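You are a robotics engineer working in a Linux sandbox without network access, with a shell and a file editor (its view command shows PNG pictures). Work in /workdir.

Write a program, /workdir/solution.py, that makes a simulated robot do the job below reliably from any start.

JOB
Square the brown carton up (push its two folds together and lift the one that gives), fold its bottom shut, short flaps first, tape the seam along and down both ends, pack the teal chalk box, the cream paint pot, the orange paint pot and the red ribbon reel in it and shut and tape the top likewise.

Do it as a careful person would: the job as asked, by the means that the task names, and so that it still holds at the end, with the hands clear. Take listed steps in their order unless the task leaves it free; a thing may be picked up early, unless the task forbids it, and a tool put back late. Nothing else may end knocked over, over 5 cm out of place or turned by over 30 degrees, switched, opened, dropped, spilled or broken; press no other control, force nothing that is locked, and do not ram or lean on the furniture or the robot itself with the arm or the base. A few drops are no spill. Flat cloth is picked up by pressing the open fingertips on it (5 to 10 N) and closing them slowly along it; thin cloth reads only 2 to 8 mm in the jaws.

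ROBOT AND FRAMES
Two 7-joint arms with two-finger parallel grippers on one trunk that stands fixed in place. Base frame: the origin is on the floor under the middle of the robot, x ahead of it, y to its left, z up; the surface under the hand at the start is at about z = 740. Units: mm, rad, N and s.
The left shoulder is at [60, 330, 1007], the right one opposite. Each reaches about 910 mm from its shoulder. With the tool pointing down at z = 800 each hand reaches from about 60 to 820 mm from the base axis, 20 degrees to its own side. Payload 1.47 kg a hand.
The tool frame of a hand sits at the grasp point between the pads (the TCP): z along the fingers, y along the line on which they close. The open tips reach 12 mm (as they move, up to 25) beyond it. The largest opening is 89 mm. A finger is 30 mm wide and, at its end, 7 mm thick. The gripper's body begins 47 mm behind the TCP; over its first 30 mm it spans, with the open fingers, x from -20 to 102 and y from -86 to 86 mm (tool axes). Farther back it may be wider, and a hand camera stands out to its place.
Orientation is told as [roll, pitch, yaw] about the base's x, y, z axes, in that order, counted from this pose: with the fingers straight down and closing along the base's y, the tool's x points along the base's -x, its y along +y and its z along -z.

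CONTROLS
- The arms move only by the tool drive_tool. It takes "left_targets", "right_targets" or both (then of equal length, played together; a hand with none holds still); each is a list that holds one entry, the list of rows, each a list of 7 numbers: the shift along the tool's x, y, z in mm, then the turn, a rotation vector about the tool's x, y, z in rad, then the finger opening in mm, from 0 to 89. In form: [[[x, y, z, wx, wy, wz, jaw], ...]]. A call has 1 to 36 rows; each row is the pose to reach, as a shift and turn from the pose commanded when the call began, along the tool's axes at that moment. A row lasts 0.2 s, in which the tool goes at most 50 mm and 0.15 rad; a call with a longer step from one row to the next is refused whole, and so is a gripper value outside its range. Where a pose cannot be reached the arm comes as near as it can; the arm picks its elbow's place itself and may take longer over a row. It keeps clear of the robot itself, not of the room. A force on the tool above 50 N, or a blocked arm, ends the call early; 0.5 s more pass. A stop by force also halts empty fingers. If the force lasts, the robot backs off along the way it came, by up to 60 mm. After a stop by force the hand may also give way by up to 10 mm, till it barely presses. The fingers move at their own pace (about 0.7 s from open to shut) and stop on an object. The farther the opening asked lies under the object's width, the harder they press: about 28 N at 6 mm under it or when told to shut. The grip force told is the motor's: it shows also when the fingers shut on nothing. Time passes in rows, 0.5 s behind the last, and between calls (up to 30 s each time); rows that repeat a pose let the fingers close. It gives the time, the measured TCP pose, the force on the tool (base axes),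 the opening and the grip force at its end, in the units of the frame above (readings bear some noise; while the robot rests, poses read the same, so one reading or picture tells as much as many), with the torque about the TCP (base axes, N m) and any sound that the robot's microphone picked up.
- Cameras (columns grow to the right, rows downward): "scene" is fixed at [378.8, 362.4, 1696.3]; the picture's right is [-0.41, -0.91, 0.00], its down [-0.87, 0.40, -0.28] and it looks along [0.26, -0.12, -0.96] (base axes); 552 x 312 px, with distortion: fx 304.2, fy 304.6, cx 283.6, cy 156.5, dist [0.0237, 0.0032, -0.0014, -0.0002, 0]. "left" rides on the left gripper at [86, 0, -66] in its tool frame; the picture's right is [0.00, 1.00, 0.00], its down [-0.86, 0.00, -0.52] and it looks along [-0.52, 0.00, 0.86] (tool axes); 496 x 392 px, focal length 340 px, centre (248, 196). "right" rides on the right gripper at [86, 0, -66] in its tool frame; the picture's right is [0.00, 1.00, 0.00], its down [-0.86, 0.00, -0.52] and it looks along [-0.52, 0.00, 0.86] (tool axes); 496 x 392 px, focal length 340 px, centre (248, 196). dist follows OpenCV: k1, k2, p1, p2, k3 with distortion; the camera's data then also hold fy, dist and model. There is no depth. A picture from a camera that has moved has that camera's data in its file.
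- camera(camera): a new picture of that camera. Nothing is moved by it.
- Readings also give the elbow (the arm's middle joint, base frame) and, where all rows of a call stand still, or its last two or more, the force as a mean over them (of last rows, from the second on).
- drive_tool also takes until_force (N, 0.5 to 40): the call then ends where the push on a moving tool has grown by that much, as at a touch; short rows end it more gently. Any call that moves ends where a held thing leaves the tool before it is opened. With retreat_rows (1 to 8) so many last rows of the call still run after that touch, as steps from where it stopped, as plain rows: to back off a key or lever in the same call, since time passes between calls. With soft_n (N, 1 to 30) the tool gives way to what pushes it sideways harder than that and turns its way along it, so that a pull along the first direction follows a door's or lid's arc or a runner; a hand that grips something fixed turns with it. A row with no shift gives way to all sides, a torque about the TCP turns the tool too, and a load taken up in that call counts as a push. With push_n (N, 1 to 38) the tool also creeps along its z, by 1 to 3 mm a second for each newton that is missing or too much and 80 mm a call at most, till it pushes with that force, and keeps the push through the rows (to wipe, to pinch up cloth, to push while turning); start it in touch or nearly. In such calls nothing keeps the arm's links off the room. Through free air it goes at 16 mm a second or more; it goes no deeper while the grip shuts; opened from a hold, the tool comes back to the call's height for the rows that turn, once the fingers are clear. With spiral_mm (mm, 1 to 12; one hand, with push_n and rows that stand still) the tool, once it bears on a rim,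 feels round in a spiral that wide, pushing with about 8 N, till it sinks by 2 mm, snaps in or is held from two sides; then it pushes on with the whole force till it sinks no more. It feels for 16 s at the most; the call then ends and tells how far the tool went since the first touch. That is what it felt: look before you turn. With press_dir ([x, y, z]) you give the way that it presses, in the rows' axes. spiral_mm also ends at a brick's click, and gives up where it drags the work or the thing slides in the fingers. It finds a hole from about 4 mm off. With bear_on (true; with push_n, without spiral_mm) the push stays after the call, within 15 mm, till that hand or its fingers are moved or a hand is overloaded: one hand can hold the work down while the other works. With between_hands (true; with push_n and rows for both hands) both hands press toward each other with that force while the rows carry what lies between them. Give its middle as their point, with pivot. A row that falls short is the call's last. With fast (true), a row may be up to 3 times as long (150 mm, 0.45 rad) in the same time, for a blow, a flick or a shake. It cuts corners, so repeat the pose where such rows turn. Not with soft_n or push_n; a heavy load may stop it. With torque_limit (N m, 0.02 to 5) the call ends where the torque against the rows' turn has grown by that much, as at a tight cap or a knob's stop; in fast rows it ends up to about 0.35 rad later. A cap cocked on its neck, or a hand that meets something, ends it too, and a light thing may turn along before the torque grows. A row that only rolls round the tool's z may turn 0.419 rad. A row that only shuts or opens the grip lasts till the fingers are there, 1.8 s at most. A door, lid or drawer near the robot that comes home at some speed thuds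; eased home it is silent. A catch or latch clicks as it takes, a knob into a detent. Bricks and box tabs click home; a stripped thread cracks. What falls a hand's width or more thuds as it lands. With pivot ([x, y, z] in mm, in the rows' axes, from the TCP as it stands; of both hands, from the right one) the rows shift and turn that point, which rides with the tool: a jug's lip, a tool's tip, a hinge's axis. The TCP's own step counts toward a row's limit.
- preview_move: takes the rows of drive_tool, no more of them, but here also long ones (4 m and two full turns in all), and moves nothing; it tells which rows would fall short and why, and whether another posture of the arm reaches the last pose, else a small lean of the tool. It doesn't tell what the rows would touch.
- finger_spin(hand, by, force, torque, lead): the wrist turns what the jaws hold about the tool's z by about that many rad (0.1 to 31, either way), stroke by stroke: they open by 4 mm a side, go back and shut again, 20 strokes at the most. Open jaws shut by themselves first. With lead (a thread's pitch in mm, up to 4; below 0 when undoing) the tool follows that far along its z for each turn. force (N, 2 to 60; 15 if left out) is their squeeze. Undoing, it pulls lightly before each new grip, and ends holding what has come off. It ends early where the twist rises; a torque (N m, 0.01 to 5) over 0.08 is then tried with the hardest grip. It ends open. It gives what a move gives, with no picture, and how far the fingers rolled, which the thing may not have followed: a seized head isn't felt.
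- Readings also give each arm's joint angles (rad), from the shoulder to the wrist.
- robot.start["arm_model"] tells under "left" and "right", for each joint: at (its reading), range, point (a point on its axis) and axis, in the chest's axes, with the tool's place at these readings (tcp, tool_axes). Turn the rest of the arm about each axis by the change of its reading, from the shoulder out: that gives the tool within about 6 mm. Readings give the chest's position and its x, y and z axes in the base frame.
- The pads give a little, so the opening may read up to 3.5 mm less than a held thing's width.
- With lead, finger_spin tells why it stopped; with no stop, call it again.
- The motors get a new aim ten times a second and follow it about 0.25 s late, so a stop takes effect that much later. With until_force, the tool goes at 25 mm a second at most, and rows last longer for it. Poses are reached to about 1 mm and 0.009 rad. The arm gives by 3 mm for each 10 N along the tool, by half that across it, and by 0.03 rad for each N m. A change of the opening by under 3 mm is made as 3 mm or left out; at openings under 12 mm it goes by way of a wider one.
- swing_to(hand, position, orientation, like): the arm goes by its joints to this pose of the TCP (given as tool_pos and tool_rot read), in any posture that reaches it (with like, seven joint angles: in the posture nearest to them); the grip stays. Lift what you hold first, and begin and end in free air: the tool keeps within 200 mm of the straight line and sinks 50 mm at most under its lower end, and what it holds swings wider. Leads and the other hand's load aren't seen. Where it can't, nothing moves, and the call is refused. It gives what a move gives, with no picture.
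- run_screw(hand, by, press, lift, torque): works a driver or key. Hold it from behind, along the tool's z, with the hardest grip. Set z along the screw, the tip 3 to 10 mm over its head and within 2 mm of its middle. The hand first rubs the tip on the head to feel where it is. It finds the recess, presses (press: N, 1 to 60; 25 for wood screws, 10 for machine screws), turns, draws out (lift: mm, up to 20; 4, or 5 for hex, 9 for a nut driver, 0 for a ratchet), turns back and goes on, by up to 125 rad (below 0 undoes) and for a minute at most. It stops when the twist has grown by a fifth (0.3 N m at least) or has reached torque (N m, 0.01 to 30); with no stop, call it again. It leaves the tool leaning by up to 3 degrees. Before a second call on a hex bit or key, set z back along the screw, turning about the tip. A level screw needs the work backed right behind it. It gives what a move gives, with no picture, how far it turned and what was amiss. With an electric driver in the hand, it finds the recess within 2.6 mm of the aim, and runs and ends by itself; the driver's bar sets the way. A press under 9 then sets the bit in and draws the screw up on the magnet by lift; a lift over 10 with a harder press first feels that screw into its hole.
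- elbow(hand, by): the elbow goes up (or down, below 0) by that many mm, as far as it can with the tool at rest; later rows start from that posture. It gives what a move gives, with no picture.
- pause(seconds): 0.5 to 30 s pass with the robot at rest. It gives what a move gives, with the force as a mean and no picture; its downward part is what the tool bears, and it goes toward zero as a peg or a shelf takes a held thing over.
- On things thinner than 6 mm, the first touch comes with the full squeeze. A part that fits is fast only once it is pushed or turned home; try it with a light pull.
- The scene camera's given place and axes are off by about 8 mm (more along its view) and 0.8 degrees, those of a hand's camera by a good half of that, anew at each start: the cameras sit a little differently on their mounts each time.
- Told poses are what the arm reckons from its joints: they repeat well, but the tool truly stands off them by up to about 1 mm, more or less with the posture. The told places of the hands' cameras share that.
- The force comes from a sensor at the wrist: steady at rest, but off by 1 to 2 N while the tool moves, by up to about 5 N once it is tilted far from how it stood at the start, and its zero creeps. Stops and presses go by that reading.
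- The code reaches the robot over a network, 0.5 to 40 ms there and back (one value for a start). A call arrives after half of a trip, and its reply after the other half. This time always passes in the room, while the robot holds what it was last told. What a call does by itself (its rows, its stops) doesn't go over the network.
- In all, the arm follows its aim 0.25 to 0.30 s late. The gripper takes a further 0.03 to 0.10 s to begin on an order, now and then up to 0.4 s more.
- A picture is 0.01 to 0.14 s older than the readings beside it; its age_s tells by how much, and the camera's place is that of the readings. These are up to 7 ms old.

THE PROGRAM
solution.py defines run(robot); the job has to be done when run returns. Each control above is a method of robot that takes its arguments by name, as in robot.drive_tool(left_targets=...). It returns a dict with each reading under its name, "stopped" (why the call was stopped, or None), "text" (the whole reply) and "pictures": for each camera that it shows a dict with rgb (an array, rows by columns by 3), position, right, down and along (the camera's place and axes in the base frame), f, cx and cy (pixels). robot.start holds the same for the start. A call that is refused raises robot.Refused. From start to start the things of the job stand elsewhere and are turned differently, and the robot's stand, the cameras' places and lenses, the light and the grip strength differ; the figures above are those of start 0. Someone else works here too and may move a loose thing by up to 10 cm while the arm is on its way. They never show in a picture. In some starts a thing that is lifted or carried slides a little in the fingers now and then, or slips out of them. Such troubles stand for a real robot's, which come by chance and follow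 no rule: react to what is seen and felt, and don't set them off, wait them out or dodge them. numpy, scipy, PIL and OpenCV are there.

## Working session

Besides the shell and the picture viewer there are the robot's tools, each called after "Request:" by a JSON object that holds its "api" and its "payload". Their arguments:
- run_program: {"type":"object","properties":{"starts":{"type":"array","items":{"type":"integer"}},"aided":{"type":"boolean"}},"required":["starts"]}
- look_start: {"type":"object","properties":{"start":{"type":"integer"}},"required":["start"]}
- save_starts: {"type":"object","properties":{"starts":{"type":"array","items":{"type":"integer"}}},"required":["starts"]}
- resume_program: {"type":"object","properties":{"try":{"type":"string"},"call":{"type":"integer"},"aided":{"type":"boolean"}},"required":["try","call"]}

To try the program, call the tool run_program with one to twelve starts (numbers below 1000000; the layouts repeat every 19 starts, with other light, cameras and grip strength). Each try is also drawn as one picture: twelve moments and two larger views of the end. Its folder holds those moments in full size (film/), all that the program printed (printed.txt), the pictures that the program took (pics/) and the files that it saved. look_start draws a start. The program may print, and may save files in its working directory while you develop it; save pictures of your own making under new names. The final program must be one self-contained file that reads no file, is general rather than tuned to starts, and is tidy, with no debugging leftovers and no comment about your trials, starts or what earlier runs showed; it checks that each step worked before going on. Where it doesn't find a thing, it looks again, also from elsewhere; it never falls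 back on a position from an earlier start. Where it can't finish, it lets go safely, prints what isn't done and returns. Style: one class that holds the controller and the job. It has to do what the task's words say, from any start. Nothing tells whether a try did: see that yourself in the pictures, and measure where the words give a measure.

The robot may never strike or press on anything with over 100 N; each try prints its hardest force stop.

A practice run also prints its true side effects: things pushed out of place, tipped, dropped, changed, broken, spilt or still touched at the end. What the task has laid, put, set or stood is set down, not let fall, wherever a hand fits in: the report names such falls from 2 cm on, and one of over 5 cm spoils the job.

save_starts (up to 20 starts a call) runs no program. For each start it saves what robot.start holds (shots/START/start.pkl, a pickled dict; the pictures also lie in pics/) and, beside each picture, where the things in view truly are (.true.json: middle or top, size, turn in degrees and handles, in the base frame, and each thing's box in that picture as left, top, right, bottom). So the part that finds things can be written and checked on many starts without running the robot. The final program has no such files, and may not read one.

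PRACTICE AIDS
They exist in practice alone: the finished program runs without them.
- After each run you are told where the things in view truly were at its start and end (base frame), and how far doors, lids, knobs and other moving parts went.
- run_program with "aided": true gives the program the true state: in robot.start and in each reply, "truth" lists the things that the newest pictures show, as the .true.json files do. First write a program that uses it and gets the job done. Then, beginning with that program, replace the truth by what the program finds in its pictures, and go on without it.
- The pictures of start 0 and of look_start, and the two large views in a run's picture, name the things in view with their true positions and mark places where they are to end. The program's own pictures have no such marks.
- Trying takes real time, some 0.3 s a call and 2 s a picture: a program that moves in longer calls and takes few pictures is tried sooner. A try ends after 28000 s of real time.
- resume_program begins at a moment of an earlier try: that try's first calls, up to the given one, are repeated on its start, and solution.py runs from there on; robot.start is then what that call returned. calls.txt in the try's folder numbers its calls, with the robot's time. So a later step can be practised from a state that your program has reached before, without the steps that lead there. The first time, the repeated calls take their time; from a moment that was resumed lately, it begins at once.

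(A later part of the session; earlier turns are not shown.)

```bash
cd /workdir; cat src/d_find.py
```

```text
    # Finding things

    def look(self, height=1080.0, **ways):
        """Flies the hands to their viewpoints and returns what they see."""
        self.fly(height, **ways)
        return [self.view(hand) for hand in ways]

    def overhead(self, hand, x, y, distance=420.0):
        """A view straight down on a point of the table, or from as near to it as the arm gets."""
        way = viewpoint(vec(min(x, 820), min(y, (self.side or 475) - 170), TABLE), distance=distance)
        return self.look(**{hand: self.within_reach(hand, way)})

    def park(self, *hands):
        for hand in hands:
            self.fly(1080, **{hand: (vec(330, 250 if hand == 'left' else -270, 1100), tool(0), 89)})

    def locate(self, shape, guesses, spread, views):
        """The values of a shape at one of the guesses or round about; None if the pictures don't show it."""
        best = (0.5, None)
        for wide, guess in itertools.product((False, True), guesses):
            if best[0] < (0.7 if wide else 0.85):
                start = self.search(shape, guess, views, 130, range(-36, 37, 6)) if wide else guess
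                values, share = self.fit(shape, start, spread, views)
                if share > best[0]:
                    best = (share, values)
        return best[1]

    def slot_is_left(self, place, views):
        """Whether the dark slots between the blank's upper flaps lie on the side against its yaw."""
        middle, u, v = axes(place, 11)
        darkness = []
        for side in (-1, 1):
            points = middle + np.array([[u * (side * 35 + a) + v * b for a in range(-8, 9)]
                                        for b in (-110, -90, -70, 70, 90, 110)])
            light = np.vstack([self.sample(view['tint'][..., 2].copy(), self.project(view, points)) for view in views])
            darkness.append(np.nan_to_num(np.ptp(light, axis=1)).sum())
        return darkness[0] > darkness[1]

    def survey(self):
        """Finds the blank, measures the cameras' mounts on it, and maps the table and the things on it."""
        for x in (500, 620, 400):
            views = self.look(right=(vec(x, -120, 1090), tool(-90), 89)) + self.look(left=(vec(x, 220, 1090), tool(90), 89))
            blank = self.search(flat_blank, (x, 50, -90), views, 240, range(-90, 90, 8), 20)
            blank, share = self.fit(flat_blank, blank, (50, 50, 20), views, (20, 12, 6, 5), calibrate=True)
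            if share > 0.6:
                break
        else:
            raise Unfinished("the flat carton wasn't found")
        x, y = np.clip(blank[0], 420, 600), np.clip(blank[1], -40, 140)
        self.park('right')
        views += self.look(left=(vec(x, y + 10, 1080), tool(-90), 89))
        views += self.look(0, left=(vec(x - 40, y + 120, 900), tool(0, 10), 89))
        left = self.overhead('left', x - 60, 300) + self.overhead('left', x + 130, 300)
        views += self.look(right=(vec(x, y - 80, 1080), tool(90), 89))
        views += self.look(0, right=(vec(x - 40, y - 110, 920), tool(0, 10), 89))
        right = self.overhead('right', x + 130, y - 60) + self.overhead('right', x + 20, y - 310)
        views += left + right
        blank, _ = self.fit(flat_blank, blank, (50, 50, 20), views, (8, 5, 3, 3), calibrate=True)
        blank[2] = wrap(blank[2] + (90 if self.slot_is_left(blank, views[:2]) else 270)) - 90
        self.carton, self.shape = vec(*blank, FLAT), lying_tube
        self.front = self.table_front(views, round(blank[0]) - 60) or blank[0] - 130
        self.side = self.table_side(left, self.front) or 450.0
        self.leaflet = self.leaflet_foot(views, self.front, self.side - 480) or (self.front + 375, self.side - 480, 0)
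        for name in GOODS:
            self.places[name] = self.spot(name, left)
        self.places['tape gun'] = self.spot_gun(right[1:])
        for name in [name for name, place in self.places.items() if place is None]:
            self.find(name)

    def patches(self, view, colour):
        return cv2.morphologyEx((self.likeness(view, colour) > 0.6).astype(np.uint8), cv2.MORPH_OPEN, np.ones((4, 4)))

    def blobs(self, view, colour, height):
        """Points at a height under the middles of a picture's patches of a colour."""
        _, _, stats, middles = cv2.connectedComponentsWithStats(cv2.dilate(self.patches(view, colour), np.ones((7, 7))))
        for area, middle in zip(stats[1:, 4], middles[1:]):
            ray = view['basis'] @ vec(*((middle - view['centre']) / view['f']), 1)
            depth = (TABLE + height - view['position'][2]) / ray[2]
            if depth > 0 and 900 < area * (depth / view['f']) ** 2 < 14000:
                yield view['position'] + ray * depth

    def spot(self, name, views):
        """Where one of the goods stands or lies on the table, or None."""
        best = (0.55, None, self.sizes[name])
        for tipped in (False, True):
            shape, size = good(name, tipped)
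            for point in [point for view in views for point in self.blobs(view, GOODS[name][0], size[2] * 0.7)]:
                if self.front - 10 < point[0] < self.front + 540 and self.side - 640 < point[1] < self.side + 10:
                    turns = range(0, 180, 10) if size[0] > size[1] else [0]
                    guess = self.search(shape, (*point[:2], 0), views, 16, turns, 4)
                    place, share = self.fit(shape, guess, (20, 20, 20), views, (8, 5, 3))
                    best = max(best, (share - 0.1 * tipped, place, size), key=lambda option: option[0])
        self.sizes[name] = best[2]
        return best[1]

    def spot_gun(self, views):
        """Where the tape gun lies, or None: its red handle leads away from the red hub of its roll."""
        view, = views
        red = cv2.GaussianBlur(self.likeness(view, 'red'), (0, 0), 4)

        def bearings(point, line):
            lines = np.array([point + line @ turn(Z, yaw).T for yaw in range(360)])
            redness = self.sample(red, self.project(view, lines), 0).mean(axis=1)
            return [wrap(redness.argmax())] if redness.max() > 0.45 else []

        guesses = [(hub - turn(Z, yaw) @ GUN_HUB, yaw, 0) for hub in self.blobs(view, 'red', 54)
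                   for yaw in bearings(hub, np.array([(x, -17, -12) for x in range(-130, -30, 10)]) - GUN_HUB)]
        if self.gun_home is not None:
            guesses += [(handle - lying_gun((0, 0, yaw + back), rest)[-1][0].mean(axis=0), yaw + back, rest)
                        for handle in self.blobs(view, 'red', 30)
                        for yaw in bearings(handle, np.outer(range(-55, 56, 10), X))
                        for back in (0, 180) for rest in GUN_RESTS if rest]
        best = (0.7, None, 0)
        for point, yaw, rest in guesses:
            shape, place = functools.partial(lying_gun, rest=rest), (*point[:2], yaw)
            if rest:
                place = self.search(shape, place, views, 30, range(-9, 10, 3), 5)
            place, share = self.fit(shape, place, (20, 20, 20), views)
            roll = shape(place)[0][0]
            inside = self.project(view, roll * 0.8 + roll.mean(axis=0) * 0.2)
            if self.sample(self.likeness(view, 'orange'), inside, 0).mean() > 0.3 * bool(rest):
                best = max(best, (share + 0.1 * bool(rest), place, rest), key=lambda option: option[0])
        self.gun_rest = best[2]
        return best[1]

    def find(self, name):
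        """Looks for the gun or one of the goods, first where it last was."""
        hand, ys = ('right', (780, 630, 480)) if name == 'tape gun' else ('left', (170, 320, 470))
        last = [self.places[name][:2]] if self.places.get(name) is not None else []
        for x, y in last + [(self.front + depth, self.side - y) for y in ys for depth in (300, 140, 430)]:
            views = self.overhead(hand, x, y, 400)
            place = self.spot_gun(views) if name == 'tape gun' else self.spot(name, views)
            if place is not None:
                self.places[name] = place
                return place
        raise Unfinished(f"the {name} wasn't found")

    def find_carton(self, shape, *guesses, spread=(15, 15, 6, 4, 10, 5)):
        """Looks at the carton from both sides and notes how it stands; returns the views."""
        spread = spread[:len(guesses[0])]
        target = np.mean([points.mean(axis=0) for points, _ in shape(guesses[0])], axis=0)
        for yaws, tilt, distance in (((100, -80), 33, 430), ((125, -110), 30, 460), ((70, -130), 25, 400)):
            views = self.look(**{hand: self.within_reach(hand, viewpoint(target, yaw, tilt, distance))
                                 for hand, yaw in zip(HANDS, yaws)})
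            values = self.locate(shape, guesses, spread, views)
            if values is not None:
                self.carton, self.shape = values, shape
                return views
        raise Unfinished("the carton isn't as it should be")

    def find_carton_afresh(self):
        """Looks for the carton however its walls and flaps stand, as it is thought to lie or else as it lay before."""
        for shape, values in filter(None, ((self.shape, self.carton), self.earlier)):
            try:
                return self.find_carton(shape, values, *((*values[:3], *form) for form in FORMS[shape]))
            except Unfinished:
                continue
        raise Unfinished("the carton wasn't found again")

    def check_carton(self, *hands):
        """Makes sure that nobody has moved the carton; a doubt that a closer look has cleared isn't raised again."""
        if self.belied(self.shape(self.carton), [self.view(hand) for hand in hands]) > 0.12:
            cleared = self.doubted is not None and np.linalg.norm(self.doubted - self.carton[:3]) < 6
            self.doubted = None if cleared else self.carton[:3].copy()
            self.ensure(cleared, "the carton has been moved")

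    def approach(self, height, **ways):
        """Flies the hands to where they begin their work on the carton."""
        self.ensure(self.fly(height, **ways), "the carton can't be reached")
        self.check_carton(*ways)

    def feel_down(self, *pairs):
        """Lowers both hands gently through room that should be free."""
        self.ensure(self.move_both(*pairs, step=5, until_force=7), "the hands didn't get to the carton")

    def obstacles(self, *without):
        """Blocks for the wall, the leaflet, what stands behind and on the far right, and the loose things."""
        foot, forth, _ = axes(self.leaflet)
        blocks = [(500, self.side + 510, 0, 2000, 500, 0, 3000), (500, self.side - 1245, 0, 2000, 300, 0, 835),
                  (self.front + 720, self.side - 130, 0, 200, 130, 0, 835)]
        blocks += [(*(foot + forth * (back + 100))[:2], self.leaflet[2], 100, 235, 0, top)
                   for back, top in ((-5, 790), (12, 845), (32, 900), (52, 955), (72, 1010))]
        for name, place in self.places.items():
            if name in without or place is None:
                continue
            if name == 'tape gun':
                middle, u, v = axes(place)
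                blocks += [(*(middle + u * a + v * b)[:2], place[2], *size) for a, b, *size in (
                    (36, 10, 0, 0, 54, 798), (-88, -17, 65, 11, 0, 783), (55, -25, 100, 25, 13, 798))]
            else:
                length, width, height = self.sizes[name]
                size = (length / 2, width / 2, 0) if length > width else (0, 0, width / 2)
                blocks.append((*place[:3], *size, TABLE + height))
        return blocks

    @staticmethod
    def rim_balls(place, length, width):
        """Small balls round a footprint on the table."""
        middle, u, v = axes(place, 10)
        rim = [(a, b) for a in np.linspace(-1, 1, 15) for b in (-1, 1)]
        rim += [(a, b) for a in (-1, 1) for b in np.linspace(-0.8, 0.8, 9)]
        return np.array([(*(middle + u * a * length / 2 + v * b * width / 2), 1) for a, b in rim])

    def arm_room(self, hand, way, blocks):
        """The gap that elbow and forearm keep at a way point; far below zero if it is out of reach."""
        q = self.inverse(hand, *way[:2])
        if q is None:
            return -100.0
        other = self.chain[HANDS[hand == 'left']]['point'][0]
        return self.gap(self.arm_balls(hand, q), blocks + [(*other[:2], 0, 0, 0, 90, 1400)])

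    def choose(self, options, blocks, enough=18.0):
        """The value of the option (value, cost, balls, {hand: way points}) with most room for its cost, and that room."""
        ranked = []
        for value, cost, balls, ways in options:
            ways = [(hand, way) for hand in ways for way in ways[hand]]
            balls = np.vstack([*balls, *(self.hand_balls(*way) for _, way in ways)])
            ranked.append((min(enough, self.gap(balls, blocks)), cost, value, ways))
        best = (-np.inf, None, None)
        for room, cost, value, ways in sorted(ranked, key=lambda option: option[1] - option[0]):
            for hand, way in ways:
                if room - cost > best[0]:
                    room = min(room, self.arm_room(hand, way, blocks))
            if room - cost > best[0]:
                best = (room - cost, value, room)
        return best[1:]


    def around(self, name):
        return self.obstacles(name) + [(*self.carton[:3], 116, 81, 0, TABLE + 180)]

    def point_at(self, hand, name, point, by):
        """Brings the shut fingertips over a point from which they can go on by a stretch; returns the way to it."""
        options = []
        for yaw, lean in itertools.product(range(0, 360, 30), (0, -15, 15, -30, 30, -45, 45)):
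            rotation = tool(yaw, lean)
            way = (point - rotation @ vec(-FINGER_EDGE * np.sign(lean), 0, tip_reach(0)), rotation, 0)
            options.append((way, abs(lean) / 8 + abs(wrap(yaw)) / 60, [],
                            {hand: [raised(way, 50), (way[0] + by, rotation, 0)]}))
        way, room = self.choose(options, self.around(name), 24)
        self.ensure(room > 0 and self.fly(1000, **{hand: raised(way, 50)}), f"the {name} is out of reach")
        return way

    def slide(self, hand, name, top, by):
        """Slides a thing over the table under the fingertips, which press on a point of its top."""
        way = self.point_at(hand, name, top, by)
        if self.move(hand, raised(way, 10), step=5, rest=2, until_force=5):
            zero = self.force(hand)
            if self.touch(hand, -Z * 20, 2.5):
                self.press(hand, -Z, 9 if name == 'tape gun' else 6, 0.3, zero)
                self.shift(hand, by, step=8)
                self.places[name] = self.places[name] + by
        self.shift(hand, Z * 50, step=15)
```

```bash
cd /workdir; cat src/e_square.py src/f_flaps.py
```

```text
    # Squaring the carton up

    @staticmethod
    def fold_ways(values, height=0.0):
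        """Both hands just outside the two folds of the lying tube."""
        middle, u, _ = axes(values, height)
        half = u * (LENGTH / 2 + WIDTH / 2 * cos(values[3]) + 5)
        rise = Z * WIDTH * (sin(values[3]) - sin(FLAT))
        return palm(middle - half, -u, 5), palm(middle + half + rise, u, 15, camera=-1)

    @staticmethod
    def side_way(hand, at, half, pitch, tilt=24.0):
        """A hand on its side of something at (x, y, z, yaw), the fingers raised by pitch from straight down."""
        out = along(at[3] + (90 if hand == 'left' else -90))
        return palm(vec(*at[:3]) + out * half, out, tilt, along(at[3]) * sin(pitch) - Z * cos(pitch))

    def place_for_blank(self):
        """The place nearest to the blank where there is room to open it and to stand it up."""
        def option(place):
            middle, u, v = axes(place)
            leaning = [(*(middle + u * (SLIDE - 189 - rise) + v * b + Z * rise), 1)
                       for rise in (20, 55) for b in range(-120, 121, 20)]
            opened = (*(middle + u * (SLIDE - 75) + Z * 88), place[2] + 90)
            ways = zip(self.fold_ways((*place, FLAT)), (self.side_way(hand, opened, 140, 40, 36) for hand in HANDS))
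            away = np.linalg.norm(place - self.carton[:3])
            cost = (away > 0) * 5 + away / 60 + abs(place[2] + 90) / 6 + abs(place[1] - 50) / 60
            return place, cost, [self.rim_balls(place, 372, 248), leaning], dict(zip(HANDS, ways))

        nearest = max(self.front + 118, 420)
        places = [vec(*place) for place in itertools.product(
            np.arange(nearest, max(nearest + 1, 601), 20), range(-40, 161, 15), range(-104, -75, 7))]
        fine = np.array(list(itertools.product(range(-12, 13, 6), range(-8, 9, 4), range(-4, 5, 2))))
        places = list(self.choose(map(option, places), self.obstacles())[0] + fine)
        if abs(self.carton[2] + 90) < 19 and nearest - 15 < self.carton[0] < 615:
            places.append(self.carton[:3])
        return self.choose(map(option, places), self.obstacles())[0]

    def drag_route(self, goal):
        """Places that the blank passes on its way to a goal, turning where there is room."""
        def option(pivot):
            stops = np.array([self.carton[:3], (*pivot, self.carton[2]), (*pivot, goal[2]), goal])
            route = [a + (b - a) * part for a, b in zip(stops, stops[1:]) for part in np.arange(1, 9) / 8]
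            length = np.linalg.norm(np.diff(stops[:, :2], axis=0), axis=1).sum()
            return route, length / 50, [self.rim_balls(place, 372, 248) for place in route[3:]], {}

        pivots = [goal[:2] + (dx, dy) for dx in range(-60, 41, 20) for dy in range(-80, 81, 20)]
        return self.choose([option(pivot) for pivot in pivots if pivot[0] > self.front + 85], self.obstacles())[0]

    def drag_blank(self, goal):
        """Slides the blank towards a place under the fingertips of both hands."""
        swing = np.clip(wrap(goal[2] - self.carton[2]), -90, 90)
        route = self.drag_route(vec(*goal[:2], self.carton[2] + swing))

        def tips(place, heights):
            yaw = place[2] - self.carton[2] - swing / 2
            return tuple((vec(*place[:2], height) + along(yaw + side) * 95, tool(yaw), 0)
                         for side, height in zip((90, -90), heights))

        above = TABLE + tip_reach(0) + 20 + WIDTH * sin(self.carton[3])
        self.approach(1000, **dict(zip(HANDS, tips(self.carton, (above + 130, above + 130)))))
        self.move_both(tips(self.carton, (above + 50, above + 50)), step=20)
        self.feel_down(tips(self.carton, (above, above)))
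        zero = {hand: self.force(hand) for hand in HANDS}
        if all(self.touch(hand, -Z * 22, 3) for hand in HANDS):
            for hand in HANDS:
                self.press(hand, -Z, 6.5, 0.25, zero[hand])
            heights = [self.aim[hand][0][2] for hand in HANDS]
            self.move_both(*(tips(place, heights) for place in route), step=10, spin=0.06)
            self.carton[:3] = route[-1]
        self.rise(40)

    def rise(self, by):
        self.move_both([raised(self.aim[hand], by) for hand in HANDS], step=20)

    def take_folds(self):
        """Sets the fingertips against the two folds; returns the points where they touch, or None."""
        u = along(self.carton[2])
        self.approach(1000, **dict(zip(HANDS, self.fold_ways(self.carton, 130))))
        self.move_both(self.fold_ways(self.carton, 60), step=20)
        self.feel_down(self.fold_ways(self.carton, 12))
        for hand, way, corner, clear in zip(HANDS, self.fold_ways(self.carton), (3.3, 9.8), (0.5, 2.0)):
            if hand == 'left' or self.carton[3] < FLAT + 2:
                if not self.touch(hand, -Z * 19, 3) or self.aim[hand][0][2] > way[0][2] + corner + 4:
                    return None
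                self.shift(hand, Z * clear)
            else:
                self.shift(hand, -Z * 2.5)
        self.shift('left', u * 5, step=3)
        if not self.touch('right', -u * 25, 4 if self.carton[3] < 15 else 1.5):
            return None
        return [self.aim[hand][0] + self.aim[hand][1] @ vec(side * FINGER_EDGE, 0, tip_reach(60))
                for hand, side in zip(HANDS, (-1, 1))]

    def open_tube(self, left, right, slide):
        """Pushes the folds together and lifts the right one until the walls stand upright."""
        u, start = along(self.carton[2]), max(FLAT, self.carton[3])
        hinge = right - (u * cos(start) + Z * sin(start)) * WIDTH

        def squeezing(angle, preload, tilt, slid):
            lift = 30 * (sin(tilt) - sin(5))
            angle -= math.degrees(math.asin(lift / LENGTH))
            low = left + u * slid * slide + Z * lift
            high = hinge + u * slid * slide + (u * cos(angle) + Z * sin(angle)) * WIDTH - Z * min(2, angle / 20)
            inward = unit(high - low) * preload
            return palm(low + inward * (1, 1, 0), -u, tilt), palm(high - inward, u, 15, camera=-1)

        stages = [(6, 13, 5, 0), (10, 11, 5, 0), (15, 8, 5, 0), (20, 6, 5, 0), (30, 4, 5, 0),
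                  (45, 2, 5, 0.18), (60, 1, 5, 0.45), (75, 1, 9, 0.82), (88, 1, 15, 1)]
        stages = [stage for stage in stages if stage[0] > start]
        stages = [(start, stages[0][1], 5, 0)] * 3 + stages
        if not self.move_both(*(squeezing(*stage) for stage in stages), step=5, spin=0.04):
            return False
        return self.move('right', palm(hinge + u * (slide + 7) + Z * 144.5, u, 15, camera=-1), step=3)

    def bend_past_square(self, corner):
        """The left hand takes over on the upper wall and leans the tube over, so that it springs back to square."""
        u = along(self.carton[2])
        landing = (vec(*corner[:2], TABLE + WIDTH + 2 * CARD + tip_reach(0)) + u * 38, tool(self.carton[2] + 180), 0)
        start = self.aim['left'][0]
        self.move('left', (start - u * 12 - Z * 3, None, 64), (start - u * 28 + Z * 60,), (start - u * 28 + Z * 185,),
                  raised(landing, 20), step=20, rest=4)
        zero = self.force('left')
        self.move('left', raised(landing, -2), step=5, rest=3)
        if not self.press('left', -Z, 11, 0.3, zero, 1.5):
            return
        start = self.aim['right'][0]
        self.move('right', (start + u * 20 + Z * 5, None, 66), (start + u * 40 + Z * 60,), step=10)

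        def arc(first, angles):
            return [(self.aim['left'][0] + (u * (cos(a) - cos(first)) + Z * (sin(a) - sin(first))) * WIDTH,)
                    for a in angles]

        self.move('left', *arc(87, range(89, 138, 2)), step=6, rest=4, push_n=11)
        self.sync()
        self.shift('left', Z * 2)
        self.move('left', *arc(135, range(132, 94, -3)), step=8)
        self.shift('left', Z * 25, step=5)

    def square_up(self):
        for _ in range(10):
            if 74 < self.carton[3] < 108:
                return
            flat = self.carton[3] < 12
            goal = self.place_for_blank() if flat else self.carton[:3]
            guesses = [self.carton]
            if not np.array_equal(goal, self.carton[:3]):
                self.drag_blank(goal)
            else:
                slide = SLIDE if flat else 0.0
                folds = self.take_folds()
                if folds and self.open_tube(*folds, slide):
                    u = along(self.carton[2])
                    self.bend_past_square(folds[0] + u * slide)
                    guesses = [(*(folds[0] + u * (slide + 105 + 75 * cos(corner)))[:2], self.carton[2], corner)
                               for corner, in FORMS[lying_tube]]
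                self.rise(50)
            self.find_carton(lying_tube, *guesses, spread=(20, 20, 8, 10 if len(guesses) > 1 or not flat else 0.5))
        raise Unfinished("the carton didn't open")

    # Turning the carton

    def place_for_carton(self):
        """The place with room for folding, taping, turning over and packing."""
        def option(place):
            floor, u, v = axes(place)
            ring = [(*(floor + along(a) * 138 + Z * 10), 2) for a in range(0, 360, 10)]
            roll = [(*(floor + u * (198 + 45 * cos(a)) + v * b + Z * (147 + 45 * sin(a))), 9)
                    for a in (-90, -60, -30, 0, 30) for b in (-16, 16)]
            ways = {hand: [self.side_way(hand, (*(floor + Z * rise), yaw), half, -45) for rise, yaw, half in (
                (124, 0, 135), (113, place[2], 100), (51, place[2], 100))] for hand in HANDS}
            ways['left'] += [self.packing_way(name, slot, place) for name, (_, _, slot) in GOODS.items()]
            ways['right'] += [gun_pose(GUN_SEAT, floor + u * s + Z * (level + h), u, slope) for level in (103, 175)
                              for s, h, slope in ((125, 15, 88), (140, -62, 88), (-134, -12, 34), (-120, -55, 34))]
            cost = abs(place[0] - 510) / 25 + abs(place[1] - 45) / 25 + abs(place[2] + 14) / 2 + abs(floor @ v - 175) / 20
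            return place, cost, [ring, roll], ways

        nearest = max(self.front + 110, 440)
        places = itertools.product(np.arange(nearest, max(nearest + 1, 571), 15), range(0, 121, 15), (-10, -14, -18))
        # The taping arm clears the robot's body only where the seam's line passes it on the left.
        places = [vec(*place) for place in places if 140 < vec(*place[:2], 0) @ along(place[2] + 90) < 210]
        return self.choose(map(option, places), self.obstacles())[0]

    def rows_through(self, ways):
        return [row for a, b in zip(ways, ways[1:]) for row in self.between(a, b, self.rows_for(a, b, 25, 0.1))]

    def carrying_style(self, hand, stages, half, angle):
        """The hand's easiest way points through stages (place, part done, gap), as a function of the squeeze."""
        def style(pitch, first, last):
            def way(at, part, gap):
                raising = pitch + angle * (0.5 - part) / (2 if gap > 30 else 1)
                return self.side_way(hand, at, half + gap, raising, first + (last - first) * min(1, part * 1.2))
            return lambda squeeze=0.0: [way(at, part, gap or -squeeze) for at, part, gap in stages]

        def merit(ways):
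            first, rows = ways()[0], self.rows_through(ways())
            q = self.inverse(hand, *first[:2])
            if q is None:
                return -2000
            ease, _, course = self.best_posture(hand, first, q, rows)
            balls = [self.hand_balls(*row) for row in rows] + [self.arm_balls(hand, q) for q in course[::3]]
            return ease + 2 * min(15, self.gap(np.vstack(balls), self.obstacles()))

        best = (-np.inf, None)
        for values in itertools.product((0, -10, -20, 10) if angle else (0, 15, -15, 30, -30), (24, 36, 48), (24, 36)):
            if best[0] < 28:
                best = max(best, (merit(style(*values)), style(*values)), key=lambda pair: pair[0])
        return best[1]

    def carry(self, start, end, half, height, angle=0, clear=22.0):
        """Takes the carton between both hands from start to end, (x, y, z, yaw), and tips its far side down by angle."""
        up, side = vec(0, 0, 1, 0), along(start[3] + 90)
        high = [vec(*at[:2], height, at[3]) for at in (start, end)]
        stages = [(start + up * 150, 0, 35), (start + up * 50, 0, clear), (start, 0, clear), (start, 0, 0)]
        stages += [(high[0] + (high[1] - high[0]) * k / 12, k / 12, 0) for k in range(13)]
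        stages += [(end + up * 5, 1, 0), (end, 1, 0), (end, 1, 3), (end, 1, 22), (end + up * 130, 1, 35)]
        styles = [self.carrying_style(hand, stages, half, angle) for hand in HANDS]

        def pairs(first, last, squeeze=0.0):
            return list(zip(*(ways(squeeze) for ways in styles)))[first:last]

        def distance(pair):
            return sum(self.rows_for(self.aim[hand], way, 1, 0.01) for hand, way in zip(HANDS, pair))

        self.ensure(self.fly(1050, **dict(zip(HANDS, pairs(0, 1)[0]))), "the carton can't be reached")
        for hand, ways in zip(HANDS, styles):
            self.set_elbow(hand, self.rows_through(ways()))
        self.check_carton(*HANDS)
        squeeze, force = -1.0, 0.0
        try:
            self.feel_down(*pairs(1, 3))
            self.move_both(*pairs(2, 3), rest=3)
            zero = self.force('left') - self.force('right')
            self.move_both(*pairs(3, 4, -2), step=6)
            while force < 7.5 and squeeze < 11:
                squeeze += np.clip((9 - force) * 0.5, 1, 3)
                self.move_both(*pairs(3, 4, squeeze), step=2, rest=3)
                force = (self.force('left') - self.force('right') - zero) @ side / 2
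            self.ensure(force > 5, "the hands didn't get hold of the carton")
            self.ensure(self.move_both(*pairs(4, -4, squeeze), step=12, spin=0.07), "the carton couldn't be carried")
        except Unfinished:
            passed = pairs(0, -4, squeeze)
            self.move_both(*passed[np.argmin([distance(pair) for pair in passed])::-1], step=10, spin=0.07)
            raise
        self.move_both(*pairs(-4, -2, squeeze), step=2)
        self.move_both(*pairs(-2, None), step=15)

    def find_carried(self, shape, values):
        self.earlier = (self.shape, self.carton)
        self.shape, self.carton = shape, vec(*values)
        self.find_carton(shape, values)
        self.earlier = None

    def stand_up(self):
        """Stands the tube on its top flaps, bottom up."""
        if self.shape is lying_tube:
            self.square_up()
            self.station = self.place_for_carton()
            x, y, yaw, corner = self.carton
            self.carry(vec(x, y, TABLE + CARD + sin(corner) * WIDTH / 2, yaw + 90),
                       vec(*self.station[:2], TABLE + WAIST[standing_tube], 0), 113.5, TABLE + 155, 90,
                       18 + WIDTH / 2 * abs(cos(corner)))
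            self.find_carried(standing_tube, (*self.station[:2], -90, *OPEN))

    def bring_to_station(self):
        """Sets the carton on its place; from far round it is first held by its ends and turned halfway."""
        level = TABLE + WAIST[self.shape] + 10
        halfway = sum(heading(self.station - self.chain[hand]['point'][0]) for hand in HANDS) / 2 - 45
        for _ in range(4):
            place = self.carton[:3]
            if np.linalg.norm(place[:2] - self.station[:2]) < 14 and abs(place[2] - self.station[2]) < 3:
                return
            across, half, goal = (90, 113.5, halfway) if place[2] < halfway - 5 else (0, 78.5, self.station[2])
            self.carry(vec(*place[:2], level, place[2] + across), vec(*self.station[:2], level, goal + across),
                       half, level + 12)
            self.find_carried(self.shape, (*self.station[:2], goal, *self.carton[3:]))
        raise Unfinished("the carton couldn't be brought to its place")

    def turn_over(self):
        """Tips the carton onto its far end and from there onto its taped bottom."""
        for before, after, form in ((standing_tube, carton_on_end, ()), (carton_on_end, upright_carton, OPEN)):
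            if self.shape is before:
                self.carry(vec(*self.carton[:2], TABLE + WAIST[before], self.carton[2]),
                           vec(*self.station[:2], TABLE + WAIST[after], self.station[2]), 78.5, TABLE + 178, 90)
                self.find_carried(after, (*self.station, *form))

    # Folding the flaps

    def fold_flaps(self):
        """Folds the short flaps and holds them down while the long ones are folded over them."""
        top, u, v = axes(self.carton, WAIST[self.shape] + HEIGHT / 2)
        yaw = self.carton[2]

        def far_short(fold, lever, off=0.0, lift=0.0):
            """The left hand's far finger draws the flap in; its near finger ends on the other short flap."""
            rotation = tool(yaw - 90, 10)
            point = (top + u * LENGTH / 2 + v * 30 + Z * (lift - CARD) + (Z * cos(fold) - u * sin(fold)) * lever
                     + (u * cos(fold) + Z * sin(fold)) * (CARD + off))
            return point - u * 44.5 - rotation @ vec(-15, 0, tip_reach(89)), rotation, 89

        def near_short(fold, lever, off=0.0, lift=0.0):
            hinge = top - u * LENGTH / 2 - v * 15 + Z * (lift - CARD)
            return on_flap(hinge, -u, fold, lever, turn(u, 10) @ palm_frame(-u, 30), 0, off)

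        def right_edge(fold, sunk=0.0):
            """The fingers' ends bear on the flap's edge, which keeps the carton from sliding."""
            edge = (Z * cos(fold) + v * sin(fold)) * (FLAP + 1 - sunk) + (Z * sin(fold) - v * cos(fold)) * CARD
            return top - v * WIDTH / 2 - u * 84 + edge - palm_frame(-v, 30) @ vec(2, 0, tip_reach(0)), palm_frame(-v, 30), 0

        def right_long(fold, lever, off=0.0, lift=0.0):
            return on_flap(top - v * WIDTH / 2 - u * 84 + Z * lift, -v, fold, lever, palm_frame(-v, 30), 0, off)

        def left_long(fold, lever, off=0.0, lift=0.0):
            rotation = frame(-Z * cos(30) - v * sin(30), u)
            return on_flap(top + v * WIDTH / 2 - u * 80 + Z * lift, v, fold, lever, rotation, 0, off)

        self.approach(1060, left=far_short(0, 68, 10, 90), right=near_short(0, 60, 15, 90))
        self.feel_down((far_short(0, 68, 10), near_short(0, 60, 12)))
        stages = ((0, 68, 0, 60), (8, 66, 10, 56), (16, 64, 22, 52), (26, 63, 36, 48), (38, 62, 52, 44),
                  (50, 62, 68, 42), (62, 63, 84, 40), (78, 64, 94, 40), (96, 65, 96, 40))
        self.move_both(*((far_short(*stage[:2]), near_short(*stage[2:])) for stage in stages), step=5)
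        self.move('right', near_short(96, 40, 30), near_short(96, 20, 100), step=25)
        self.fly(right=(right_edge(0)[0] + Z * 60 - v * 120, *right_edge(0)[1:]))
        self.move('right', raised(right_edge(0), 50), raised(right_edge(0), 8), step=25, rest=2)
        zero = self.force('right')
        self.move('right', raised(right_edge(0), 1), step=4)
        self.ensure(self.press('right', -Z, 5, 0.4, zero, 2), "the long flap isn't where it should be")
        sunk = self.aim['right'][0][2] - right_edge(0)[0][2] + 2
        self.move('right', *(raised(right_edge(fold, 3.5), sunk) for fold in range(4, 49, 4)), step=4)
        self.move('left', far_short(96, 65, 0, 40), (far_short(96, 65, 0, 110)[0] + v * 30,), step=20)
        self.move('right', *(right_long(*stage) for stage in ((56, 62), (64, 55), (75, 50), (91, 50))), step=5)
        self.move('left', left_long(0, 68, 25, 60), left_long(0, 68, 12))
        spiral = ((0, 68), (8, 65), (16, 62), (24, 59), (32, 56), (42, 53), (52, 51), (62, 50), (75, 50), (91, 50))
        self.move('left', *(left_long(*stage) for stage in spiral), step=5, rest=2)
        self.move_both(*((left_long(*stage), right_long(*stage))
                         for stage in ((70, 50), (45, 50), (30, 50, 10), (30, 50, 30, 60))), step=10)

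    def shut(self):
        self.bring_to_station()
        if self.carton[5] < 28:
            self.fold_flaps()
            self.find_carton(self.shape, *((*self.carton[:3], *form) for form in (FOLDED, SHORT_FOLDED)),
                             spread=(15, 15, 6, 2, 5, 10))
            self.ensure(self.carton[5] > 28, "the flaps didn't fold")

    def hold_flaps(self):
        """Closes the left hand's fingers on both long flaps until they lie flat, and presses on them."""
        top, u, _ = axes(self.carton, WAIST[self.shape] + HEIGHT / 2)
        rotation = tool(self.carton[2], 25)

        def closing(fold):
            opening = min(89.0, WIDTH - 2 * (58 * sin(fold) - CARD * cos(fold)))
            point = top - u * 80 + Z * (58 * cos(fold) + CARD * sin(fold))
            return point - rotation @ vec(-15, 0, tip_reach(opening)), rotation, opening

        self.approach(1080, left=(*raised(closing(40), 90)[:2], 89))
        zero = self.force('left')
        self.ensure(self.move('left', (*closing(40)[:2], 89), step=5, until_force=7), "the long flaps stand too high")
        self.move('left', *(closing(fold) for fold in range(42, 91, 4)), step=4)
        self.press('left', -Z, 16, 0.5, zero)
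```

```bash
cd /workdir; cat src/g_tape.py src/h_pack.py
```

```text
    # Taping

    def gun_ways(self, slid=0.0):
        """The hand on the lying gun's handle, with the handle lifted, and on the way to standing the gun on its nose.

        slid is how far the gun has slid out of the fingers.
        """
        place = self.places['tape gun']
        middle, u, v = axes(place, GUN_HEIGHT)
        grip, nose = (middle + turn(Z, place[2]) @ point for point in (GUN_GRIP - X * slid, NOSE))
        arms = [turn(v, 27 + more) @ (grip - nose) for more in range(0, 36, 5)]
        lifted = vec(*grip[:2], nose[2] + arms[0][2])
        drawn = u * np.clip(np.linalg.norm((grip - self.chain['right']['point'][0])[:2]) - 500, 0, 100)
        tipping = [(lifted + arm - arms[0] - drawn * k / 7, tool(place[2], 20 - 5 * k), 0) for k, arm in enumerate(arms)]
        return (grip, tool(place[2], 20), 20), (lifted, tool(place[2], 20), 20), tipping[1:]

    def measure_seat(self):
        """Notes how the gun sits in the fingers, where it may have slid, by where the hub of its roll shows."""
        position, rotation = self.pose('right')

        def hub(values):
            basis = rotation @ tool(0, values[3]).T
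            return placed(GUN[1:2], position - basis @ values[:3], basis)

        views = [{**self.view('right'), 'darkest': -9}]
        for back, lean in itertools.product((0, 12, -10, 24, 36), (45, 35, 55)):
            values, share = self.fit(hub, (*(GUN_SEAT[0] - X * back), lean), (10, 3, 4, 4), views, (40, 20, 10, 4))
            if share > 0.7:
                self.seat = (vec(values[0], GUN_SEAT[0][1], values[2]), tool(0, values[3]))
                return
        raise Unfinished("the tape gun doesn't sit in the hand as it should")

    def take_gun(self):
        for _ in range(5):
            grip, lifted, tipping = self.gun_ways()
            views = self.look(1060, right=(grip[0] + Z * 130, grip[1], 89))
            place = self.spot_gun(views)
            if place is None or np.linalg.norm(place - self.places['tape gun']) > 15:
                self.find('tape gun')
                continue
            self.places['tape gun'] = place
            grip, lifted, tipping = self.gun_ways()
            self.move('right', (grip[0] + Z * 50, grip[1], 46), step=20)
            if self.move('right', grip[:2], step=4, until_force=6):
                self.grip('right', 20)
                if 17 < self.width('right') < 26:
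                    self.move('right', lifted, step=6)
                    self.grip('right', 0)
                    if self.width('right') > 15:
                        self.held['right'], self.seat, self.gun_home = ('tape gun', self.width('right')), GUN_SEAT, place
                        self.move('right', *tipping, step=10, spin=0.05)
                        self.fly(pace=0.5, right=self.within_reach('right', raised(self.aim['right'], 60)))
                        return
            self.grip('right', 46)
            self.shift('right', Z * 80, step=15)
            self.find('tape gun')
        raise Unfinished("the tape gun couldn't be picked up")

    def put_gun_back(self):
        grip, lifted, tipping = self.gun_ways(GUN_SEAT[0][0] - self.seat[0][0])
        self.fly(990, 0.6, right=raised(tipping[-1], 25))
        self.move('right', *tipping[::-1], (lifted[0] - Z * 8, lifted[1]), step=6, spin=0.05)
        del self.held['right']
        self.grip('right', 20)
        self.move('right', grip, step=6)
        self.grip('right', 46)
        self.shift('right', Z * 100, step=20)
        self.gun_home = None

    def topple_gun(self):
        """Pushes over the gun that stands on edge, onto its plate if there is room on that side."""
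        place = self.places['tape gun']
        roll = lying_gun(place, self.gun_rest)[0][0].mean(axis=0)
        outs = [along(place[2] + self.gun_rest) * side for side in (1, -1)]
        out, _ = self.choose([(out, cost, [self.rim_balls(place + out * 80, 300, 100)], {})
                              for cost, out in zip((0, 12), outs)], self.around('tape gun'))
        way = self.point_at('right', 'tape gun', roll + Z * 40 - out * 55, out * 105)
        if self.move('right', way, step=5, until_force=5):
            self.shift('right', out * 105, step=5, until_force=9)
            self.places['tape gun'] = place + out * 60
        self.shift('right', Z * 70, step=15)

    def lay_gun_home(self, way):
        """Lifts the gun by its handle's end until it hangs, and lays it on its plate where it belongs."""
        self.fly(1000, right=raised(way, 60))
        if self.move('right', way, step=4, until_force=6):
            self.grip('right', 0)
            if 17 < self.width('right') < 26:
                yaw = self.gun_home[2]
                end = axes(self.gun_home)[0] + turn(Z, yaw) @ HANDLE_END
                self.fly(TABLE + 310, 0.4, right=(end + Z * 310, tool(yaw, -20), 0))
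                self.move('right', *((end + along(yaw) * ahead + Z * height, tool(yaw, 25)) for ahead, height in (
                    (200, 305), (124, 275), (39, 235), (9, 170), (0, 90), (0, GUN_HEIGHT + 1))), step=10, spin=0.05)
                self.places['tape gun'] = self.gun_home
            self.grip('right', 46)
        self.shift('right', Z * 80, step=15)

    def fetch_gun(self):
        """Brings the gun back to its place after a fall."""
        for _ in range(7):
            self.find('tape gun')
            place = self.find('tape gun')
            away = self.gun_home - place
            if not self.gun_rest and np.linalg.norm(away[:2]) < 30 and abs(wrap(away[2])) < 15:
                self.gun_home = None
                return
            if self.gun_rest % 180:
                self.topple_gun()
                continue
            end = axes(place, GUN_HEIGHT)[0] + turn(Z, place[2]) @ turn(X, self.gun_rest) @ HANDLE_END
            ways = {lean: (end, tool(place[2] + self.gun_rest, lean), 40) for lean in range(-24, 49, 12)}
            way, room = self.choose([(way, abs(lean) / 10, [], {'right': [way, raised(way, 60)]})
                                     for lean, way in ways.items()], self.around('tape gun'))
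            if room > 4:
                self.lay_gun_home(way)
            else:
                top = axes(place, 2 * GUN_HEIGHT - 2)[0] + along(place[2]) * 25
                self.slide('right', 'tape gun', top, unit((self.gun_home - end) * (1, 1, 0)) * 100)
        raise Unfinished("the tape gun couldn't be brought back")

    def roller_way(self, s, h, slope, aside=0.0):
        """The hand with the roller at s along the seam, h over the carton's top and aside to the seam's left."""
        top, u, v = axes(self.carton, WAIST[self.shape] + HEIGHT / 2 + CARD)
        return gun_pose(self.seat, top + u * s + v * aside + Z * h, u, slope)

    def lay_tape(self):
        """Rolls tape up the far wall, along the seam and down the near wall, and cuts it there."""
        top, u, v = axes(self.carton, WAIST[self.shape] + HEIGHT / 2 + CARD)

        def roll(*stages, step=8, spin=0.08, **options):
            ways = [self.roller_way(*stage) for stage in stages]
            self.ensure(self.move('right', *ways, step=step, spin=spin, rest=3, **options), "the tape gun didn't get along")
            return self.force('right') - zero

        def wall_press(side, h, slope, s, give):
            for _ in range(5):
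                missing = 5.2 - side * roll((side * s, h, slope), step=4) @ u
                if abs(missing) < 0.3:
                    break
                s -= np.clip(missing * give, -7, 7)
            self.ensure(missing < 1.2, "the tape gun didn't meet the carton's wall")
            return s

        zero = self.force('right')
        roll((140, -62, 88), until_force=6)
        zero = self.force('right')
        s = wall_press(1, -62, 88, 118, 2.3)
        roll((s, -8, 88))
        roll(*((s + ds, h, 88) for ds, h in ((0.5, 0.6), (1.5, 4), (2.2, 7), (1.3, 9), (-1.4, 10.5), (-5.5, 11))), step=4)
        level = 14.5
        for s, slope in ((103, 88), (103, 88), (80, 86), (55, 84), (20, 70), (-30, 60), (-70, 55), (-108, 50)):
            give = 0.45 + 2.1 * cos(slope + 9) ** 2
            level += (roll((s, level - 7.5 * give, slope))[2] - 7.5) * give
            if s == 55:
                start = self.aim['left'][0]
                self.move('left', (start + Z * 30, None, 44), (start + Z * 60 + v * 170,), step=25)
        rotation = frame(-Z * cos(20) - v * sin(20), u)
        corner = (top + v * 45 + u * 30 - rotation @ vec(0, -9, tip_reach(0)), rotation, 0)
        self.move('left', raised(corner, 60), raised(corner, 6), step=20, rest=3)
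        self.press('left', -Z, 15, 0.4, self.force('left'), 6)
        roll((-112, 24, 50), (-132, 14, 36), (-134, -12, 34), step=6, spin=0.05)
        zero = self.force('right')
        s = wall_press(-1, -12, 34, 121.5, 1.4)
        for h in (-30, -55):
            s -= (5.2 + roll((-s, h, 34)) @ u) * 1.4
        self.heard = []
        for slope in range(38, 63, 4):
            if np.linalg.norm(roll((-s, -55, slope))) > 9 or any('snap' in sound for sound in self.heard):
                break

    def withdraw_gun(self):
        """Takes the gun off the carton, lets go of the carton and brings the gun to its right side."""
        top, u, v = axes(self.carton, WAIST[self.shape] + HEIGHT / 2 + CARD)
        basis = self.aim['right'][1] @ self.seat[1].T
        s, aside, h = (self.aim['right'][0] + basis @ (ROLLER - self.seat[0]) - top) @ np.column_stack([u, v, Z])
        slope = math.degrees(math.acos(basis[:, 0] @ u))
        if h < 0:
            s, h = np.sign(s) * 152, h + 10
        self.move('right', self.roller_way(s, h, slope, aside), self.roller_way(s, 45, slope, aside), step=15)
        self.shift('left', Z * 60, step=20)
        self.park('left')
        self.move('right', self.roller_way(max(s, 40), 50, 80, -170), step=20, spin=0.06)

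    def is_taped(self):
        """Whether the pictures show tape along the seam and down both ends."""
        views = self.find_carton(self.shape, *((*self.carton[:3], *form) for form in (TAPED, FOLDED)),
                                 spread=(15, 15, 6, 2, 1, 2))
        top, u, v = axes(self.carton, WAIST[self.shape] + HEIGHT / 2 + CARD)

        def covered(view, points):
            return np.mean(self.sample(self.likeness(view, 'orange'), self.project(view, np.array(points)), 0) > 0.6)

        walls = [[top + u * side * (LENGTH / 2 + CARD) - Z * h for h in range(12, 45, 4)] for side in (-1, 1)]
        aslant = frame(v * sin(50) - Z * cos(50), u)
        ends = self.look(1100, left=viewpoint(walls[0][0], self.carton[2] + 132, 45, 300), right=self.within_reach(
            'right', (walls[1][0] + aslant @ (vec(155, 0, -225) - CAMERA_PLACE), aslant, 89)))
        self.shown = [max(covered(view, [top + u * s for s in range(-100, 101, 10)]) for view in views + ends)]
        self.shown += [covered(view, wall) for view, wall in zip(ends, walls)]
        return min(self.shown) > 0.75

    def tape(self):
        if self.gun_home is not None:
            self.park('left')
            self.fetch_gun()
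            self.find_carton_afresh()
        self.shut()
        if self.carton[5] > 70 and self.is_taped():
            return
        self.park('left')
        self.take_gun()
        self.hold_flaps()
        self.ensure(self.fly(1000, 0.6, right=self.roller_way(145, -55, 88, -130)), "the tape gun can't be brought to the carton")
        self.measure_seat()
        self.ensure(self.seat[0][0] > GUN_SEAT[0][0] - 18, "the tape gun has slid too far")
        try:
            self.lay_tape()
        finally:
            self.withdraw_gun()
        self.measure_seat()
        self.put_gun_back()
        self.ensure(self.is_taped(), "the tape doesn't run along the seam and down both ends")

    # Packing

    def grip_height(self, name):
        length, width, height = self.sizes[name]
        return np.clip(height - 6, 30, 38 if length > width else 48)

    def packing_way(self, name, slot, place, floor=FLOOR):
        """The hand where it lets go of one of the goods in a carton at this place."""
        length, width, _ = self.sizes[name]
        point, u, _ = axes(place, floor + self.grip_height(name))
        lean, yaw = STANCES[slot]
        return point + u * slot * (LENGTH - length - 15) / 2, tool(place[2] + yaw, lean), width + (4 if slot else 6)

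    def grasps(self, name, slot, place, step):
        """Options for gripping one of the goods at a place as it is held in the carton."""
        length, width, _ = self.sizes[name]
        for yaw in (place[2], place[2] + 180) if length > width else range(0, 360, step):
            way = (axes(place, self.grip_height(name))[0], tool(yaw, STANCES[slot][0]), width + 18)
            yield way, abs(wrap(yaw)) / 45, [], {'left': [way, raised(way, 110)]}

    def draw_in(self, name, slot):
        """Slides one of the goods to where the hand can take it."""
        length, width, height = self.sizes[name]
        place, options = self.places[name], []
        for bearing, distance in itertools.product(range(0, 360, 24), (45, 70, 100, 130)):
            by = along(bearing) * distance
            swept = [self.rim_balls(place + by * part, length, width) * (1, 1, 1, -8) for part in (0.4, 0.7, 1)]
            options += [(by, cost + distance / 20, swept, ways) for _, cost, _, ways in
                        self.grasps(name, slot, place + by, 45) if place[0] + by[0] > self.front + 45]
        self.slide('left', name, axes(place, height)[0], self.choose(options, self.around(name), 24)[0])

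    def pick(self, name, slot):
        for _ in range(8):
            way, room = self.choose(self.grasps(name, slot, self.places[name], 10), self.around(name))
            if room < 7:
                self.find(name)
                if self.choose(self.grasps(name, slot, self.places[name], 10), self.around(name))[1] < 7:
                    self.draw_in(name, slot)
                continue
            size = tuple(self.sizes[name])
            place = self.spot(name, self.look(1000, left=raised(way, 110)))
            if place is None or np.linalg.norm((place - self.places[name])[:2]) > 12 or size != tuple(self.sizes[name]):
                self.find(name)
                continue
            self.places[name] = place
            way, _ = self.choose(self.grasps(name, slot, place, 10), self.around(name))
            self.fly(left=raised(way, 50))
            if self.move('left', way, step=5, until_force=5):
                self.grip('left', 0)
                if abs(self.width('left') - size[1]) < 6:
                    self.held['left'], self.taken = (name, self.width('left')), way
                    self.shift('left', Z * 30, step=6, rest=2)
                    return
                self.grip('left', way[2])
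            self.shift('left', Z * 80, step=15)
            self.find(name)
        raise Unfinished(f"the {name} couldn't be picked up")

    def set_down(self, way, higher=0.0):
        """Lowers what the left hand holds, which may have slid or may land higher, until it stands, and lets go."""
        self.ensure(self.move('left', (way[0] + Z * (higher + 28),), step=10, until_force=5), "something is in the way")
        self.touch('left', -Z * (higher + 36), 2.5)
        self.release(way[2])

    def release(self, opening):
        del self.held['left']
        self.grip('left', opening)
        self.move('left', (vec(*self.aim['left'][0][:2], 1000),), step=15)

    def contents(self):
        """Looks into the carton; for each of the goods in it, the points (along, across) of the floor that it hides."""
        middle, u, v = axes(self.carton, 30)
        grid = np.mgrid[-104:105:4, -68:69:4].reshape(2, -1).T
        view, = self.overhead('left', *self.carton[:2], 400)
        pixels = self.project(view, middle + grid @ np.array([u, v]))
        hidden = {name: grid[self.sample(self.patches(view, colour), pixels, 0) > 0] for name, (colour, _, _) in GOODS.items()}
        return {name: points for name, points in hidden.items() if len(points) > 45}

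    def put_in(self, name, contents):
        """Sets one of the goods on its place in the carton or, if something has fallen there, on the lowest one."""
        length, _, _ = self.sizes[name]

        def filling(slot):
            middle = (slot * (LENGTH - length - 15) / 2, 0)
            return max([0] + [self.sizes[other][2] for other, points in contents.items()
                              if (np.linalg.norm(points - middle, axis=1) < length / 2).sum() > 8])

        slot = min(STANCES, key=lambda slot: filling(slot) + 10 * (slot != GOODS[name][2]))
        self.pick(name, slot)
        way = self.packing_way(name, slot, self.carton)
        self.ensure(self.fly(1000, 0.8, left=(vec(*way[0][:2], 1000), way[1], 0)), f"the {name} can't be brought over the carton")
        self.check_carton('right')
        self.set_down(way, filling(slot))

    def pack(self):
        self.bring_to_station()
        self.fly(1080, right=viewpoint(axes(self.carton, 80)[0], -85, 42, 450))
        contents = self.contents()
        for name in GOODS:
            if name not in contents and name in self.places:
                self.put_in(name, contents)
                contents = self.contents()
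                self.ensure(name in contents, f"the {name} isn't in the carton")
            self.places.pop(name, None)
        self.find_carton(self.shape, self.carton)

    # The whole job

    def let_go(self):
        """Puts back what the hands hold and takes them clear."""
        self.sync()
        if 'left' in self.held:
            self.fly(1000, 0.8, left=(*raised(self.taken, 100)[:2], 0))
            self.move('left', (self.taken[0] - Z * 5,), step=3, until_force=3)
            self.release(self.taken[2])
        if self.aim['left'][0][2] < 1000:
            self.shift('left', Z * 60, step=15)
        if 'right' in self.held:
            self.put_gun_back()

    def attempt(self, step):
        """Does a step; after trouble it lets go, looks for the carton afresh and tries again."""
        for left in range(4, -1, -1):
            try:
                if left < 4 and self.shape:
                    self.let_go()
                    self.find_carton_afresh()
                return step()
            except (Unfinished, self.robot.Refused):
                if not left:
                    raise

    def work(self):
        steps = [('finding the things', self.survey), ('squaring the carton up', self.square_up),
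                 ('standing it up', self.stand_up),
                 ('shutting the bottom', self.shut), ('taping the bottom', self.tape),
                 ('turning it over', self.turn_over), ('packing', self.pack),
                 ('shutting the top', self.shut), ('taping the top', self.tape)]
        for index, (_, step) in enumerate(steps):
            try:
                self.attempt(step)
            except (Unfinished, self.robot.Refused) as trouble:
                print(f'Stopped: {trouble}. Not done: ' + ', '.join(name for name, _ in steps[index:]) + '.')
                break
        with contextlib.suppress(Unfinished, self.robot.Refused):
            self.let_go()
            self.park(*HANDS)


def run(robot):
    CartonJob(robot).work()
```

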